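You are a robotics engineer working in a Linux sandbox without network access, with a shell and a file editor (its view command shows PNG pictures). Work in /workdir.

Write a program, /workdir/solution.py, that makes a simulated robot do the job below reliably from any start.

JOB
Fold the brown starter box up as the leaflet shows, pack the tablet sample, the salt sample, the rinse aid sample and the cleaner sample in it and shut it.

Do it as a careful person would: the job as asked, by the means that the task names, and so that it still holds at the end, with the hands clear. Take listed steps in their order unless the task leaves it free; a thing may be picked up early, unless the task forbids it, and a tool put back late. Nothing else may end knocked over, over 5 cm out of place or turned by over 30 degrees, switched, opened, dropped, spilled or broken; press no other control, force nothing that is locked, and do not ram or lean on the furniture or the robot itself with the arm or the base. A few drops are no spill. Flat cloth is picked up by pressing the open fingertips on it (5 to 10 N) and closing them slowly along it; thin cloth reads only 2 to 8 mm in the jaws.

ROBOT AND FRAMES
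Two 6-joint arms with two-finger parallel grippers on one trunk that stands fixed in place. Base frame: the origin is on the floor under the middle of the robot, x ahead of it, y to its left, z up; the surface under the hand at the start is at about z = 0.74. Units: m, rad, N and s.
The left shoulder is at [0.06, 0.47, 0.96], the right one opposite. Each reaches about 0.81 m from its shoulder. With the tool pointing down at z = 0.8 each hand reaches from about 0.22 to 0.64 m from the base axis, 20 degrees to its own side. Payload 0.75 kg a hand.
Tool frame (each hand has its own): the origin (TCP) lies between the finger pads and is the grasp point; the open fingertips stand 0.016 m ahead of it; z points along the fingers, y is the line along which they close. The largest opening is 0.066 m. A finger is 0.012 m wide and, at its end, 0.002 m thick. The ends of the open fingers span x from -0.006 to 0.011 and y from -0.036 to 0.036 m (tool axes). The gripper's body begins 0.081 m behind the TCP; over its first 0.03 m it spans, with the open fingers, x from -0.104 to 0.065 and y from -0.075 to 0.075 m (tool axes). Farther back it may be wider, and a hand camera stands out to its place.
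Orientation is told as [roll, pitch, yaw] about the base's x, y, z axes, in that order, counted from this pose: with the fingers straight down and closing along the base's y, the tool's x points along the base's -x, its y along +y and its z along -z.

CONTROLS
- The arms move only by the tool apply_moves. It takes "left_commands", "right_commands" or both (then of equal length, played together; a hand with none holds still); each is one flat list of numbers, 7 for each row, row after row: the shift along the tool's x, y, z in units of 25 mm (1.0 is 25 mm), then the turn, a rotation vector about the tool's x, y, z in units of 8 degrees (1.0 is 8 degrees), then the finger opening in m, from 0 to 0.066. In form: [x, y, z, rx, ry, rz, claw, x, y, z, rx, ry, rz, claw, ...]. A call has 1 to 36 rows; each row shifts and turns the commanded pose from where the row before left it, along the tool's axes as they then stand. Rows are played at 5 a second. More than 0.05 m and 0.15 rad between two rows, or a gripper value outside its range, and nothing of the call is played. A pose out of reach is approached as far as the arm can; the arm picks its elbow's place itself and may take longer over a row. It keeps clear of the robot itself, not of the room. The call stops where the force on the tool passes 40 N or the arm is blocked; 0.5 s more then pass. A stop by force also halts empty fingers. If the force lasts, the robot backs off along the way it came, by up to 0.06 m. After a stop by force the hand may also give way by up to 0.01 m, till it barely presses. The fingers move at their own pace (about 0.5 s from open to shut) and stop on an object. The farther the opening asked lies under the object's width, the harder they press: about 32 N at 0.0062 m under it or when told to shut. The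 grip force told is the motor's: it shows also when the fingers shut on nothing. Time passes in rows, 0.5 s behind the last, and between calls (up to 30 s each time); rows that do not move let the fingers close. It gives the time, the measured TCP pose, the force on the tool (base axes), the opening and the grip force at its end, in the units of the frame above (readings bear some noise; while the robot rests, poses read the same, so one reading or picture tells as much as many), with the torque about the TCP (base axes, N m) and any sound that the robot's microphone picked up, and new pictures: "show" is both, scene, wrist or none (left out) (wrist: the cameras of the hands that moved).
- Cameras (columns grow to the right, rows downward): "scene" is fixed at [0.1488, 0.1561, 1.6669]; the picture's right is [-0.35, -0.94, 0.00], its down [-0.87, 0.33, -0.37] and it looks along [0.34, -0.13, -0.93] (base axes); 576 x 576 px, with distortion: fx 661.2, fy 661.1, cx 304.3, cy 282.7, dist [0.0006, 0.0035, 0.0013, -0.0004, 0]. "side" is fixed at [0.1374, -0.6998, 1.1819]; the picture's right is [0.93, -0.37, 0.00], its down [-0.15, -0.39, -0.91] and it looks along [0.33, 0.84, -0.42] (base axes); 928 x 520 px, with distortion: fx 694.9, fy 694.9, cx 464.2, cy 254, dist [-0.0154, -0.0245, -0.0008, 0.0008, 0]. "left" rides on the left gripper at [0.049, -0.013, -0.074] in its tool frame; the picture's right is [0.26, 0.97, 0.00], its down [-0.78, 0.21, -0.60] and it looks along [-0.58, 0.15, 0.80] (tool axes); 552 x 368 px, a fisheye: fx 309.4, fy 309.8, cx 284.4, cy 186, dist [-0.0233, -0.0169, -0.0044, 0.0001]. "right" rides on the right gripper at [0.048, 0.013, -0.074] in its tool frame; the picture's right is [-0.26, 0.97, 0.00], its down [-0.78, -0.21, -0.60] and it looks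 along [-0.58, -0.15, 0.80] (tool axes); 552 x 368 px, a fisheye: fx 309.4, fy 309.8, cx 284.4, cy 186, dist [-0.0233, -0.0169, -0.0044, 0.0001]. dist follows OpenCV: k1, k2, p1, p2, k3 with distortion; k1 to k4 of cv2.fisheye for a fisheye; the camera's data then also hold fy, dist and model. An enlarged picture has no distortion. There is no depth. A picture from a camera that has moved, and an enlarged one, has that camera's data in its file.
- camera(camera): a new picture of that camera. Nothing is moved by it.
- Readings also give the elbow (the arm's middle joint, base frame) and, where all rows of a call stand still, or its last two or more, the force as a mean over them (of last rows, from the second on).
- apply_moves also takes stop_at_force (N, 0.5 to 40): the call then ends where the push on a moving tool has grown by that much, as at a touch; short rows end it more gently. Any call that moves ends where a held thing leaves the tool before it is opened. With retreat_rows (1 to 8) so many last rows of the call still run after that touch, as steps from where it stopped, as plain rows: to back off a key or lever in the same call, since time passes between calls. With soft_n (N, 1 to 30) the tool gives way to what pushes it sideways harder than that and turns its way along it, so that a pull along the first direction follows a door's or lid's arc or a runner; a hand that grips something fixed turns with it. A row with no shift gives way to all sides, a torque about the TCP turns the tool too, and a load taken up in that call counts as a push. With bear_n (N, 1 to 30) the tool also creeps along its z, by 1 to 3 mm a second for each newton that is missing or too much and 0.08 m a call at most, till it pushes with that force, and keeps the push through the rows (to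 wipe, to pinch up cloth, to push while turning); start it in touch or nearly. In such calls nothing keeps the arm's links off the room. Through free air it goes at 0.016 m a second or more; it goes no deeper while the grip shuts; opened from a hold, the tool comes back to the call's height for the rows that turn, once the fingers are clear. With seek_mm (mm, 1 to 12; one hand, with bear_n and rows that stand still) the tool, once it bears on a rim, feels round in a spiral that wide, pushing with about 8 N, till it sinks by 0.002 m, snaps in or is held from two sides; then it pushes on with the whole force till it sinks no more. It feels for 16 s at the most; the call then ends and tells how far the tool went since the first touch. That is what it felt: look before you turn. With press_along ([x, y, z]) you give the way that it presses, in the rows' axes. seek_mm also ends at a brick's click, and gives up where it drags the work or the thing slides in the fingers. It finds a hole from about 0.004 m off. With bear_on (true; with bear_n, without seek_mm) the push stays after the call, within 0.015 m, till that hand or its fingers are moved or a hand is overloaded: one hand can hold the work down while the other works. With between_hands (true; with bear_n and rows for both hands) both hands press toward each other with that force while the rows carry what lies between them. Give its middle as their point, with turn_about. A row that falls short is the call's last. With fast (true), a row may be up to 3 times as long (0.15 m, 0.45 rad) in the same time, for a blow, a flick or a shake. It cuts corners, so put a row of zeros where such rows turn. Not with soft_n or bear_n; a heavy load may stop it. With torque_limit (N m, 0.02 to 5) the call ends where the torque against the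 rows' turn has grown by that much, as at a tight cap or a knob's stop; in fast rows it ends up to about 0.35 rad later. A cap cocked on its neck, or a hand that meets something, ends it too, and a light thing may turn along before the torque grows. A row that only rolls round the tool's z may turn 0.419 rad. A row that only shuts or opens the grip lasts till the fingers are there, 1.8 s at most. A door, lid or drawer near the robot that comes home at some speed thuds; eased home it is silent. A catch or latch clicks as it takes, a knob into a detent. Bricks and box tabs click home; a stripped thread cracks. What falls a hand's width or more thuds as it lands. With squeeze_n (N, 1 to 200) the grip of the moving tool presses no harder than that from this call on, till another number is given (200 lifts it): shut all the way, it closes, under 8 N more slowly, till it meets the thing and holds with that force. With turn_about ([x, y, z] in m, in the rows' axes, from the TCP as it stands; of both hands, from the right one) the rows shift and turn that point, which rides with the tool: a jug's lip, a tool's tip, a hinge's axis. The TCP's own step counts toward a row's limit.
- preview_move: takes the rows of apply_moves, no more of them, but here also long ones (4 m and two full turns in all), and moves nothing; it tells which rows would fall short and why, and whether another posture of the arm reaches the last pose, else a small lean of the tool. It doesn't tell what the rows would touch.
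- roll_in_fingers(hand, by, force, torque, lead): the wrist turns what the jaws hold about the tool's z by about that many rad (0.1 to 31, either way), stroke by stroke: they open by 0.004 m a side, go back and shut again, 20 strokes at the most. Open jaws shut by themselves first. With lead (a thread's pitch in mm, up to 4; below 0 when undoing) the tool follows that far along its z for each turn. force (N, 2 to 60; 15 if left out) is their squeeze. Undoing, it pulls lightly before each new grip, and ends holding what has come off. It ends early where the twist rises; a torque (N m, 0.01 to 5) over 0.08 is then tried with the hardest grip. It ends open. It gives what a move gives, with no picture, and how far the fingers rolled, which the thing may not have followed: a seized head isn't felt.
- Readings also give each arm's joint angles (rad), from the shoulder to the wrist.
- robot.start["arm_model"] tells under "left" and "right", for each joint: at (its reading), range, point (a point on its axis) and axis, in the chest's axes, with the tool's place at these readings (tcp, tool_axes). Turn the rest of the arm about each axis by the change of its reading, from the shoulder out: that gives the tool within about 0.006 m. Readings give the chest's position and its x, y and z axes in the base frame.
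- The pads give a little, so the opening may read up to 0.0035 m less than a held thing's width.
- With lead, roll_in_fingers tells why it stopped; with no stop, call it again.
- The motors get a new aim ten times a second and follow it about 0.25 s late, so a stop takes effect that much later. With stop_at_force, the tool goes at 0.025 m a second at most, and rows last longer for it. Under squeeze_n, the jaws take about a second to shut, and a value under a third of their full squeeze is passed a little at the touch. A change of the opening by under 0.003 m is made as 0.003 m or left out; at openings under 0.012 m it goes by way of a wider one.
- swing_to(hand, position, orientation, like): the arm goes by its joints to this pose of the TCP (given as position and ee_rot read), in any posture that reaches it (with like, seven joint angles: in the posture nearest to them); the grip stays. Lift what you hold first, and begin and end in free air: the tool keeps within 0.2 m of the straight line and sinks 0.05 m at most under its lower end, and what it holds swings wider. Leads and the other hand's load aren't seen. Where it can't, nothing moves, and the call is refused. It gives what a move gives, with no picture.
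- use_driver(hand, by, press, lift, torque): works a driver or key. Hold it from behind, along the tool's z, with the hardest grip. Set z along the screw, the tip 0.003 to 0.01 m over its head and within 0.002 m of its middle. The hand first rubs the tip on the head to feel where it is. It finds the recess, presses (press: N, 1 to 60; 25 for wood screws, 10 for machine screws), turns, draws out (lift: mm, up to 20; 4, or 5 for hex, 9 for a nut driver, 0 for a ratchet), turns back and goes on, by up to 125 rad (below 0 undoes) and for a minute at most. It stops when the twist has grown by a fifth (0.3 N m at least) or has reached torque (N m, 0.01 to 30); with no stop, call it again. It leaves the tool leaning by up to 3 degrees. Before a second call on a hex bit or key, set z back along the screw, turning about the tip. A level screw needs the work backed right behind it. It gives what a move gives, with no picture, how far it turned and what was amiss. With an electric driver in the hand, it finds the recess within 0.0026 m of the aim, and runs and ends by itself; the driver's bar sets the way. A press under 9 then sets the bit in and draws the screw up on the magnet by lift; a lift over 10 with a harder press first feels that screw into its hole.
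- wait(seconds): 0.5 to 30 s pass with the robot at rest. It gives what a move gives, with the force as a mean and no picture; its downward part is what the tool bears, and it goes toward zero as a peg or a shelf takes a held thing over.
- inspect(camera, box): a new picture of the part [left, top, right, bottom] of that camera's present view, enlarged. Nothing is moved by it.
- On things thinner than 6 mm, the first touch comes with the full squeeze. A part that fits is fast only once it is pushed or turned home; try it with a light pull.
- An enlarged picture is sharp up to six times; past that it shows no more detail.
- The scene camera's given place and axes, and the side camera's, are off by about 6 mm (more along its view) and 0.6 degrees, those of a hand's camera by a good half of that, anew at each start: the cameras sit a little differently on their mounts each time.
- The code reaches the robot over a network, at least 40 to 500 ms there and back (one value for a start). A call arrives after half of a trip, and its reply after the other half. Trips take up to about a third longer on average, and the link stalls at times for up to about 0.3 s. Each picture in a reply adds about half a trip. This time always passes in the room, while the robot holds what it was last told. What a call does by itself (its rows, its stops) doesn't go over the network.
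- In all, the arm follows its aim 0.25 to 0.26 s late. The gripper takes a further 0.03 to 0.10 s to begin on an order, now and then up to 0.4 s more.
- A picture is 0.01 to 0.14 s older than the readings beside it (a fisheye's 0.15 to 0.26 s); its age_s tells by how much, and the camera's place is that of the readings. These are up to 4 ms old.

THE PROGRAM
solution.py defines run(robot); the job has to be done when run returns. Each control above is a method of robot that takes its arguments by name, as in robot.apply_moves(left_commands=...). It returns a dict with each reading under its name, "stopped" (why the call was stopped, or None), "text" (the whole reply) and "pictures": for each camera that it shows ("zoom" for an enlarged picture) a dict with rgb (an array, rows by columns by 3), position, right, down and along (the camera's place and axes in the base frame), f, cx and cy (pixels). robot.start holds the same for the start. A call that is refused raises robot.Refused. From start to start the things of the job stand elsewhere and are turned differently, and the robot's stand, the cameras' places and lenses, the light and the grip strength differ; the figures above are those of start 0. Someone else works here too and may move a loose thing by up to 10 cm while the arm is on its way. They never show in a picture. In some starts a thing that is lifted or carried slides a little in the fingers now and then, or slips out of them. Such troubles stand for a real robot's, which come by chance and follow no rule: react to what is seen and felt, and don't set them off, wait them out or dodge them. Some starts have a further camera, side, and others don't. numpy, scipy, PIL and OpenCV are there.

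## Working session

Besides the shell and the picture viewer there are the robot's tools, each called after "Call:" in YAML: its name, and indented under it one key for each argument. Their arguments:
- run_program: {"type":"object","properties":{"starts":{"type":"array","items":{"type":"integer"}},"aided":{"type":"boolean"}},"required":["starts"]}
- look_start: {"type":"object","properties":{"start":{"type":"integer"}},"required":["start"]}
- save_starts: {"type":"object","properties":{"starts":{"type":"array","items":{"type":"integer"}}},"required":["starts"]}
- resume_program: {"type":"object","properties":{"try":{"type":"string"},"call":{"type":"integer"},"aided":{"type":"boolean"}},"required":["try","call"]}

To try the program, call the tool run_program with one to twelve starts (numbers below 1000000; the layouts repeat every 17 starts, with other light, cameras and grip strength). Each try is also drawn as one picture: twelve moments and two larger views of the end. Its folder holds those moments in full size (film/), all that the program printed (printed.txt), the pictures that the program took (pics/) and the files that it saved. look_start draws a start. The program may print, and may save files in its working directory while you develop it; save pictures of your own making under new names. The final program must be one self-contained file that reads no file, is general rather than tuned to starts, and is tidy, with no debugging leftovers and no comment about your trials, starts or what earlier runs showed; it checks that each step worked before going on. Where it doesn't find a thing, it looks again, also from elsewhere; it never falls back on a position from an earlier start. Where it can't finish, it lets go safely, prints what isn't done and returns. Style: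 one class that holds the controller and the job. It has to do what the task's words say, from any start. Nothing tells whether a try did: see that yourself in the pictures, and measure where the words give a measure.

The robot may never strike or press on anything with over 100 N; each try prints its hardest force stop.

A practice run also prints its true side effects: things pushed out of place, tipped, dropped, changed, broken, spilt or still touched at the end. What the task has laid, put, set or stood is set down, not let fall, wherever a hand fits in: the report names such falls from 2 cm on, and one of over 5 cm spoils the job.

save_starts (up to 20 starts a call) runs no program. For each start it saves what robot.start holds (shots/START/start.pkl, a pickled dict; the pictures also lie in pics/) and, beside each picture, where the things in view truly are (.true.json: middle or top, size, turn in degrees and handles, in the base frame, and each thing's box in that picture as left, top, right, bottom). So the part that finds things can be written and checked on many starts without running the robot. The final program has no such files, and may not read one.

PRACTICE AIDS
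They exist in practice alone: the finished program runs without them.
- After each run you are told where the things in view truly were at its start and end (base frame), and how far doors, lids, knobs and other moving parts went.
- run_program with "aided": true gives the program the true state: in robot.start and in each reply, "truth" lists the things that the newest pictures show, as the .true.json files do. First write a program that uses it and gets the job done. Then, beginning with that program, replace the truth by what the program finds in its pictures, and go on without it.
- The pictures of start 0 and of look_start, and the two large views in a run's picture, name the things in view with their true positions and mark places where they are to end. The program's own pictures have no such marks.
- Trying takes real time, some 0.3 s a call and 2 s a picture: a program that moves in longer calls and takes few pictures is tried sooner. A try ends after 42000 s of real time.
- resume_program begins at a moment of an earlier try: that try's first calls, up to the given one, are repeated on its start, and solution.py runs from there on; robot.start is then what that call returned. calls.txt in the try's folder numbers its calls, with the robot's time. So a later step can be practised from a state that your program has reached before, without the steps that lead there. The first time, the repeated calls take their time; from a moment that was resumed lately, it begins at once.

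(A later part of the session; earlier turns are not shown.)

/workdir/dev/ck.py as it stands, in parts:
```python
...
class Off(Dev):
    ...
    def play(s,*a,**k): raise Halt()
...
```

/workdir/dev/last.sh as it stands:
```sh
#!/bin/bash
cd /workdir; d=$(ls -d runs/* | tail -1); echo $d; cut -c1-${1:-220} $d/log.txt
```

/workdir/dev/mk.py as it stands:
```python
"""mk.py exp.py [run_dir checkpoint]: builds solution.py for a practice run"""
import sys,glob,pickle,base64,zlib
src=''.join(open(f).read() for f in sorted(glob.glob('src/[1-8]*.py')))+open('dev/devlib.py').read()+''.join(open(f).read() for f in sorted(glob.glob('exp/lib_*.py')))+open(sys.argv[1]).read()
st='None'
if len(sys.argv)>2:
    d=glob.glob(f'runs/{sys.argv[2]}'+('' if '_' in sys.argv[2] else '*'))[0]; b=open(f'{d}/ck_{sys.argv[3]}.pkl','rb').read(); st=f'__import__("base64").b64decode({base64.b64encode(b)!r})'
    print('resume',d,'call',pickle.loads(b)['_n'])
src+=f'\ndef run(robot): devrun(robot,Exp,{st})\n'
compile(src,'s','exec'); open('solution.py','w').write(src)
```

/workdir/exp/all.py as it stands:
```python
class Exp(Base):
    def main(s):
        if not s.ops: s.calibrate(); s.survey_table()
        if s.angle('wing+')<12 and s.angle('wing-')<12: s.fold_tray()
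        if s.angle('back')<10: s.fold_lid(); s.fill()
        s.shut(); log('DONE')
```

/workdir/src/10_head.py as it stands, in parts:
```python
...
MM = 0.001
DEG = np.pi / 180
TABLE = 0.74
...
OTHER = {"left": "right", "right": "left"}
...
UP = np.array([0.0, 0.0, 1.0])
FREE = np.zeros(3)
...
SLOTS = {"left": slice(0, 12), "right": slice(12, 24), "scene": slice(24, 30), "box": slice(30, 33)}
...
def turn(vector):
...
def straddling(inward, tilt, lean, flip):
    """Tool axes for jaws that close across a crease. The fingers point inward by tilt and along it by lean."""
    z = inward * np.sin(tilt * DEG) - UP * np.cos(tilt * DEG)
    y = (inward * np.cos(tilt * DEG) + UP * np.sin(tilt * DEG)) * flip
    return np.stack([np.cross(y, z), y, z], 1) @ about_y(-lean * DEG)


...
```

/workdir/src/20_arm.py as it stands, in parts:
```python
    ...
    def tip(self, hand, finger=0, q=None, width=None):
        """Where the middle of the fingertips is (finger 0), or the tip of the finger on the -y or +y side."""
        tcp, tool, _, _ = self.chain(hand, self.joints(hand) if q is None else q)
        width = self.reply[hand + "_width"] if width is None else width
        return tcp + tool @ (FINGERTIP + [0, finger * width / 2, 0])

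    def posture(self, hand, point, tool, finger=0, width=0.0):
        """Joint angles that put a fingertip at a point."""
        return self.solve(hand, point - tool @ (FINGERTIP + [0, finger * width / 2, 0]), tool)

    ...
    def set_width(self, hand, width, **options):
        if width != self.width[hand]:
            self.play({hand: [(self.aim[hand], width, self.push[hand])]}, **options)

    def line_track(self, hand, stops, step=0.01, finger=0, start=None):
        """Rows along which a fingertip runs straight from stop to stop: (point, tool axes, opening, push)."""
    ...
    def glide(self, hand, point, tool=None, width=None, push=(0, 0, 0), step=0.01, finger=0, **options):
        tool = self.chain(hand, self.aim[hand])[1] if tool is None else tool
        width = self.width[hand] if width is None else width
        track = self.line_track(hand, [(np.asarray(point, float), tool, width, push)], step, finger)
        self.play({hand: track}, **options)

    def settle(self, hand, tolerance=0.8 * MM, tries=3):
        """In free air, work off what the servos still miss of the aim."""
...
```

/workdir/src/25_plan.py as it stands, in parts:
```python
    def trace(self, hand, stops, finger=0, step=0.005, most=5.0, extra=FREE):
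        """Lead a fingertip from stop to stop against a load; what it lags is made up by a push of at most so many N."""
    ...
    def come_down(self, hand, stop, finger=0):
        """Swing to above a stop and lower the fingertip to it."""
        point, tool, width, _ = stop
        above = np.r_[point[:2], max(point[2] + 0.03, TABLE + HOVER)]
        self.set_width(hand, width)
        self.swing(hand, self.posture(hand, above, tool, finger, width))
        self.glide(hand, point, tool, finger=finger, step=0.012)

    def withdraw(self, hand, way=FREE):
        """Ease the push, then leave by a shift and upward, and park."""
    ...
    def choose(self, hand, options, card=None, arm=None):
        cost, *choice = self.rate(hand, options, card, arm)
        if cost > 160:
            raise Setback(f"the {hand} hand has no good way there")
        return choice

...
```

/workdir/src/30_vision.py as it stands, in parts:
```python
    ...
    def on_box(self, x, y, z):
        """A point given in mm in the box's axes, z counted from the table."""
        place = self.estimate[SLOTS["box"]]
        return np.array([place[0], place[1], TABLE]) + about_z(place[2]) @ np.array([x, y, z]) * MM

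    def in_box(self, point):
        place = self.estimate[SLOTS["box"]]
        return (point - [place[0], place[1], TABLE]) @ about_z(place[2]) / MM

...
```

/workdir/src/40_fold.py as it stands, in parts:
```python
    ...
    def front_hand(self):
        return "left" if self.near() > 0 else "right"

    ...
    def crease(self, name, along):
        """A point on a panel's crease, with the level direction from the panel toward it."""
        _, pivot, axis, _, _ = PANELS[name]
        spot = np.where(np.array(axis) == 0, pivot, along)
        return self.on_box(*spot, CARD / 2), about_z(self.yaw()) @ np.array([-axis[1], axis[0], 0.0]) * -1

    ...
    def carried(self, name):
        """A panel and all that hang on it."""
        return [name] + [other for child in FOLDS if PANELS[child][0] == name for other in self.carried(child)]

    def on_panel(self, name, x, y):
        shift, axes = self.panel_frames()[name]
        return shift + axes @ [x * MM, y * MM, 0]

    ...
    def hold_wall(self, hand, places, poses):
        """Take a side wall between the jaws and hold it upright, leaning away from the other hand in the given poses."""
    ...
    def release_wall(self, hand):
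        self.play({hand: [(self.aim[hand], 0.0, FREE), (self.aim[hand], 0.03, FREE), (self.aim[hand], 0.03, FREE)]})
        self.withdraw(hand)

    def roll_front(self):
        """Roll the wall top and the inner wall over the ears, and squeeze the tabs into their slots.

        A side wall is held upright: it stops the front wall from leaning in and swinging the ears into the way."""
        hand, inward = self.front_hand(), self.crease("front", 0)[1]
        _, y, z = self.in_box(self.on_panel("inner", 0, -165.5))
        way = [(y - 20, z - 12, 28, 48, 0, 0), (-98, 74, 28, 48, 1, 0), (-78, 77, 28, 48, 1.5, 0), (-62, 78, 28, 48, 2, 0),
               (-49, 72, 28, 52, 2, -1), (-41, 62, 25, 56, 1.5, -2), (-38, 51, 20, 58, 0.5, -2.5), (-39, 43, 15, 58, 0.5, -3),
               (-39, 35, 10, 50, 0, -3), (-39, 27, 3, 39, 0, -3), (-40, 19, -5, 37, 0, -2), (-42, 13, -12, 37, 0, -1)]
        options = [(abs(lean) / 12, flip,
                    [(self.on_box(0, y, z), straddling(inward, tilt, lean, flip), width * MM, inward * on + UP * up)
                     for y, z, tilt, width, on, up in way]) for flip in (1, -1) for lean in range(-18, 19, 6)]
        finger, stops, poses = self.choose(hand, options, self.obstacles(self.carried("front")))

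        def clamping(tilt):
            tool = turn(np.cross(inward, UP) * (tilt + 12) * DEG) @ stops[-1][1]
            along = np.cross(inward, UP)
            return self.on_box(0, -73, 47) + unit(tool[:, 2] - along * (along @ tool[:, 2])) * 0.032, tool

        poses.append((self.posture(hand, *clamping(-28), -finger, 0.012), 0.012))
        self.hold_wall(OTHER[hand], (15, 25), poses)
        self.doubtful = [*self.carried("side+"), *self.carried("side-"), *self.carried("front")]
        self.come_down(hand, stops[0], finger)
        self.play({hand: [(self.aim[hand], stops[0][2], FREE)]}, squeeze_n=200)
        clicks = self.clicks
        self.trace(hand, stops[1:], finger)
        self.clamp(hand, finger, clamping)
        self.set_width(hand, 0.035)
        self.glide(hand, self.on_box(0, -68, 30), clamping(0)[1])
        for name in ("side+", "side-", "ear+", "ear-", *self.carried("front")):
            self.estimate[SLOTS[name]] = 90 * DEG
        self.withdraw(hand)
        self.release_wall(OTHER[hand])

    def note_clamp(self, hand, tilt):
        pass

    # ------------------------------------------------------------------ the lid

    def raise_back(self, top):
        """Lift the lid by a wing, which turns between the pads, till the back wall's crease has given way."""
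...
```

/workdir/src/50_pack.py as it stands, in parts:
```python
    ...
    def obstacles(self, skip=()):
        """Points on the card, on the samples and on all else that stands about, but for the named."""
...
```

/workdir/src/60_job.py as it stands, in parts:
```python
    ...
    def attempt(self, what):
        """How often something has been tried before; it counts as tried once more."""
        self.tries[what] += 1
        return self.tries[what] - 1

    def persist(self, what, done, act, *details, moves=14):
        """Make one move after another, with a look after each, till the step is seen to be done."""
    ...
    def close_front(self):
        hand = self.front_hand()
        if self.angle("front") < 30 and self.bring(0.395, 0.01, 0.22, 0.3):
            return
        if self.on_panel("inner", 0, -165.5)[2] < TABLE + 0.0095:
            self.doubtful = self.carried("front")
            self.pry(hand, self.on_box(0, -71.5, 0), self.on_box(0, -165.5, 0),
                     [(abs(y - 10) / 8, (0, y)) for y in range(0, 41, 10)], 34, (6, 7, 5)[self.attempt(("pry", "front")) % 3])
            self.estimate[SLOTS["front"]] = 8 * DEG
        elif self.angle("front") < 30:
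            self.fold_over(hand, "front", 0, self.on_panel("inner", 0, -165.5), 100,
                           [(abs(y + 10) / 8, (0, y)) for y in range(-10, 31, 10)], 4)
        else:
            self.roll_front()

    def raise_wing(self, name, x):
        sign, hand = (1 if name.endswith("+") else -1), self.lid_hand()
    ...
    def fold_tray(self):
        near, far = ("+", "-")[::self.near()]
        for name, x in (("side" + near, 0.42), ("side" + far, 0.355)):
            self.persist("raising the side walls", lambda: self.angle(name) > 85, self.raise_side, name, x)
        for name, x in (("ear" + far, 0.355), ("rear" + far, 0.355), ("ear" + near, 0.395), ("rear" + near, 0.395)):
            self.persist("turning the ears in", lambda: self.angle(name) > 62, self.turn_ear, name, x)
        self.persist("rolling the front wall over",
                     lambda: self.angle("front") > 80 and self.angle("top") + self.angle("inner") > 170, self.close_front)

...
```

```bash
cd /workdir && dev/last.sh 240
```

```text
runs/103_start10
   STOP call 598 stopped in row 2 (left hand): the held thing left the tool; the commanded p
(-12, 0.03, 0, 200) w29.2 g2 [90.4, 97.3, 56.0] tab -44.3 5.2 box [3. 0. 2.] tips [-76.  19.] [-47.  13.] F [ 12. -19.  -1.]
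   STOP call 601 stopped in row 5 (left hand): the held thing left the tool; the commanded p
(-8, 0.025, 0, 200) w24.0 g4 [88.9, 95.5, 62.9] tab -48.0 4.4 box [2. 0. 1.] tips [-74.  17.] [-50.  14.] F [ 4. -4.  0.]
(-4, 0, 0, 200) w8.7 g29 [90.4, 69.2, 110.8] tab -64.9 3.9 box [2. 1. 1.] tips [-71.  17.] [-63.  16.] F [ 12. -15.  -3.]
(-4, 0, 0, 200) w8.7 g29 [90.4, 69.2, 110.8] tab -64.9 3.9 box [2. 1. 2.] tips [-71.  17.] [-63.  16.] F [ 10. -14.  -4.]
(-4, 0, 0, 10) w9.2 g11 [90.0, 70.5, 109.6] tab -65.0 3.8 box [2. 1. 2.] tips [-72.  16.] [-63.  16.] F [ 11. -16.  -3.]
(-4, 0, 0, 4) w9.5 g4 [89.7, 76.1, 104.2] tab -64.9 3.2 box [2. 1. 2.] tips [-73.  16.] [-63.  15.] F [ 12. -14.  -4.]
(-4, 0.02, 0, 200) w19.6 g0 [89.5, 76.8, 102.0] tab -63.8 3.2 box [2. 1. 2.] tips [-76.  13.] [-57.  11.] F [-10.  14.   3.]
0 w0.0 g23 [89.5, 77.8, 101.0] tab -63.7 3.1 box [2. 0. 2.] tips [-68.  52.] [-68.  52.] F [ 1. -1.  5.]
4 w0.0 g23 [89.5, 78.1, 100.8] tab -63.8 3.0 box [2. 0. 2.] tips [-70.  48.] [-70.  48.] F [ 0. -1.  5.]
8 w0.0 g22 [89.4, 79.8, 99.1] tab -63.8 2.8 box [2. 0. 2.] tips [-70.  47.] [-70.  47.] F [-4.  4.  9.]
   TEXT call 627 heard: click, click
12 w0.0 g23 [89.4, 80.6, 98.4] tab -63.8 2.7 box [2. 0. 2.] tips [-70.  47.] [-70.  47.] F [ 1. -2. 14.]
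16 w0.0 g22 [89.4, 80.6, 98.4] tab -63.8 2.7 box [2. 0. 2.] tips [-70.  47.] [-70.  47.] F [-1.  2. 18.]
20 w0.0 g23 [89.4, 80.6, 98.4] tab -63.8 2.7 box [2. 0. 2.] tips [-70.  47.] [-70.  47.] F [-1.  2. 23.]
25 w0.0 g23 [89.4, 80.6, 98.4] tab -63.8 2.7 box [2. 0. 2.] tips [-70.  47.] [-70.  47.] F [ 0. -0. 28.]
off w0.0 g24 [89.4, 80.6, 98.4] tab -63.8 2.7 box [2. 0. 2.] tips [-70.  61.] [-70.  61.] F [ 1. -0. -7.]
18 c655 t1080 roll_front | held inner46 top98 front90 side+90 ear+90 ear-90 side-90 => front89 top81 inner98 side+89 ear+90 side-89 ear-90 @401,-11,177 d[-3, 1, -1]
```

```bash
cd /workdir && python3 - <<'E'
s=open('/workdir/src/40_fold.py').read()
a=s.index("    def roll_front(self):"); b=s.index("    # ------------------------------------------------------------------ the lid")
new='''    def roll_front(self):
        """Roll the wall top and the inner wall over the ears, squeeze the tabs over their slots and press them home.

        A side wall is held upright: it stops the front wall from leaning in and swinging the ears into the way."""
        hand, inward = self.front_hand(), self.crease("front", 0)[1]
        _, y, z = self.in_box(self.on_panel("inner", 0, -165.5))
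        way = [(y - 20, z - 12, 28, 48, 0, 0) if y < -100 else (-120, 72, 28, 48, 0, 0),
               (-98, 74, 28, 48, 1, 0), (-78, 77, 28, 48, 1.5, 0), (-62, 78, 28, 48, 2, 0), (-49, 72, 28, 52, 2, -1),
               (-41, 62, 25, 56, 1.5, -2), (-38, 51, 20, 58, 0.5, -2.5), (-39, 43, 15, 58, 0.5, -3), (-39, 35, 10, 50, 0, -3),
               (-39, 27, 3, 39, 0, -3), (-40, 19, -5, 37, 0, -2), (-42, 13, -12, 37, 0, -1)]
        options = [(abs(lean) / 12, flip,
                    [(self.on_box(0, y, z), straddling(inward, tilt, lean, flip), width * MM, inward * on + UP * up)
                     for y, z, tilt, width, on, up in way]) for flip in (1, -1) for lean in range(-18, 19, 6)]
        finger, stops, poses = self.choose(hand, options, self.obstacles(self.carried("front")))
        self.hold_wall(OTHER[hand], (15, 25), poses)
        self.doubtful = [*self.carried("side+"), *self.carried("side-"), *self.carried("front")]
        self.come_down(hand, stops[0], finger)
        self.play({hand: [(self.aim[hand], stops[0][2], FREE)]}, squeeze_n=200)
        self.trace(hand, stops[1:], finger)
        # A hard squeeze takes the tabs over their slots; they sink in as it is eased.
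        for tilt, order, squeeze in ((-12, 0.03, 200), (-8, 0.025, 200), (-4, 0, 200), (-4, 0, 200), (-4, 0, 10), (-4, 0, 4)):
            tool = turn(np.cross(inward, UP) * (tilt + 12) * DEG) @ stops[-1][1]
            point = self.on_box(0, -73, 47) + straddling(inward, tilt, 0, 1)[:, 2] * 0.032
            goal = self.posture(hand, point, tool, -finger, max(order, 0.011))
            self.play({hand: [(q, order, FREE) for q in np.linspace(self.aim[hand], goal, 4)[[1, 2, 3, 3, 3]]]},
                      squeeze_n=squeeze)
        wall = self.tip(hand) * [1, 1, 0] + UP * TABLE - inward * 0.001
        self.set_width(hand, 0.025, squeeze_n=200)
        self.play({hand: self.line_track(hand, [(wall + UP * height, tool, 0.025, FREE) for height in (0.025, 0.06)])})
        self.set_width(hand, 0.0)
        self.settle(hand)
        self.glide(hand, wall + UP * 0.05, step=0.003)
        for force in (6, 12, 18, 24, 28):
            self.play({hand: [(self.aim[hand], 0.0, -UP * force)] * 3})
            if self.clicks >= 2:
                break
        for name, angle in (("side+", 89), ("side-", 89), ("ear+", 90), ("ear-", 90), ("front", 90), ("top", 80), ("inner", 99)):
            self.estimate[SLOTS[name]] = angle * DEG
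        self.withdraw(hand)
        self.release_wall(OTHER[hand])

'''
s=s[:a]+new+s[b:]
open('/workdir/src/40_fold.py','w').write(s)
s=open('/workdir/src/60_job.py').read()
s=s.replace('''        else:
            self.roll_front()
''','''        else:
            self.attempt("roll")
            self.roll_front()

    def front_is_closed(self):
        rolled = self.angle("front") > 80 and self.angle("top") + self.angle("inner") > 165
        return rolled and (self.clicks >= 2 or self.tries["roll"] > 3)
''').replace('''        self.persist("rolling the front wall over",
                     lambda: self.angle("front") > 80 and self.angle("top") + self.angle("inner") > 170, self.close_front)''','''        self.persist("rolling the front wall over", self.front_is_closed, self.close_front)''')
open('/workdir/src/60_job.py','w').write(s)
E
python3 dev/mk.py exp/all.py
```

```text
(no output)
```

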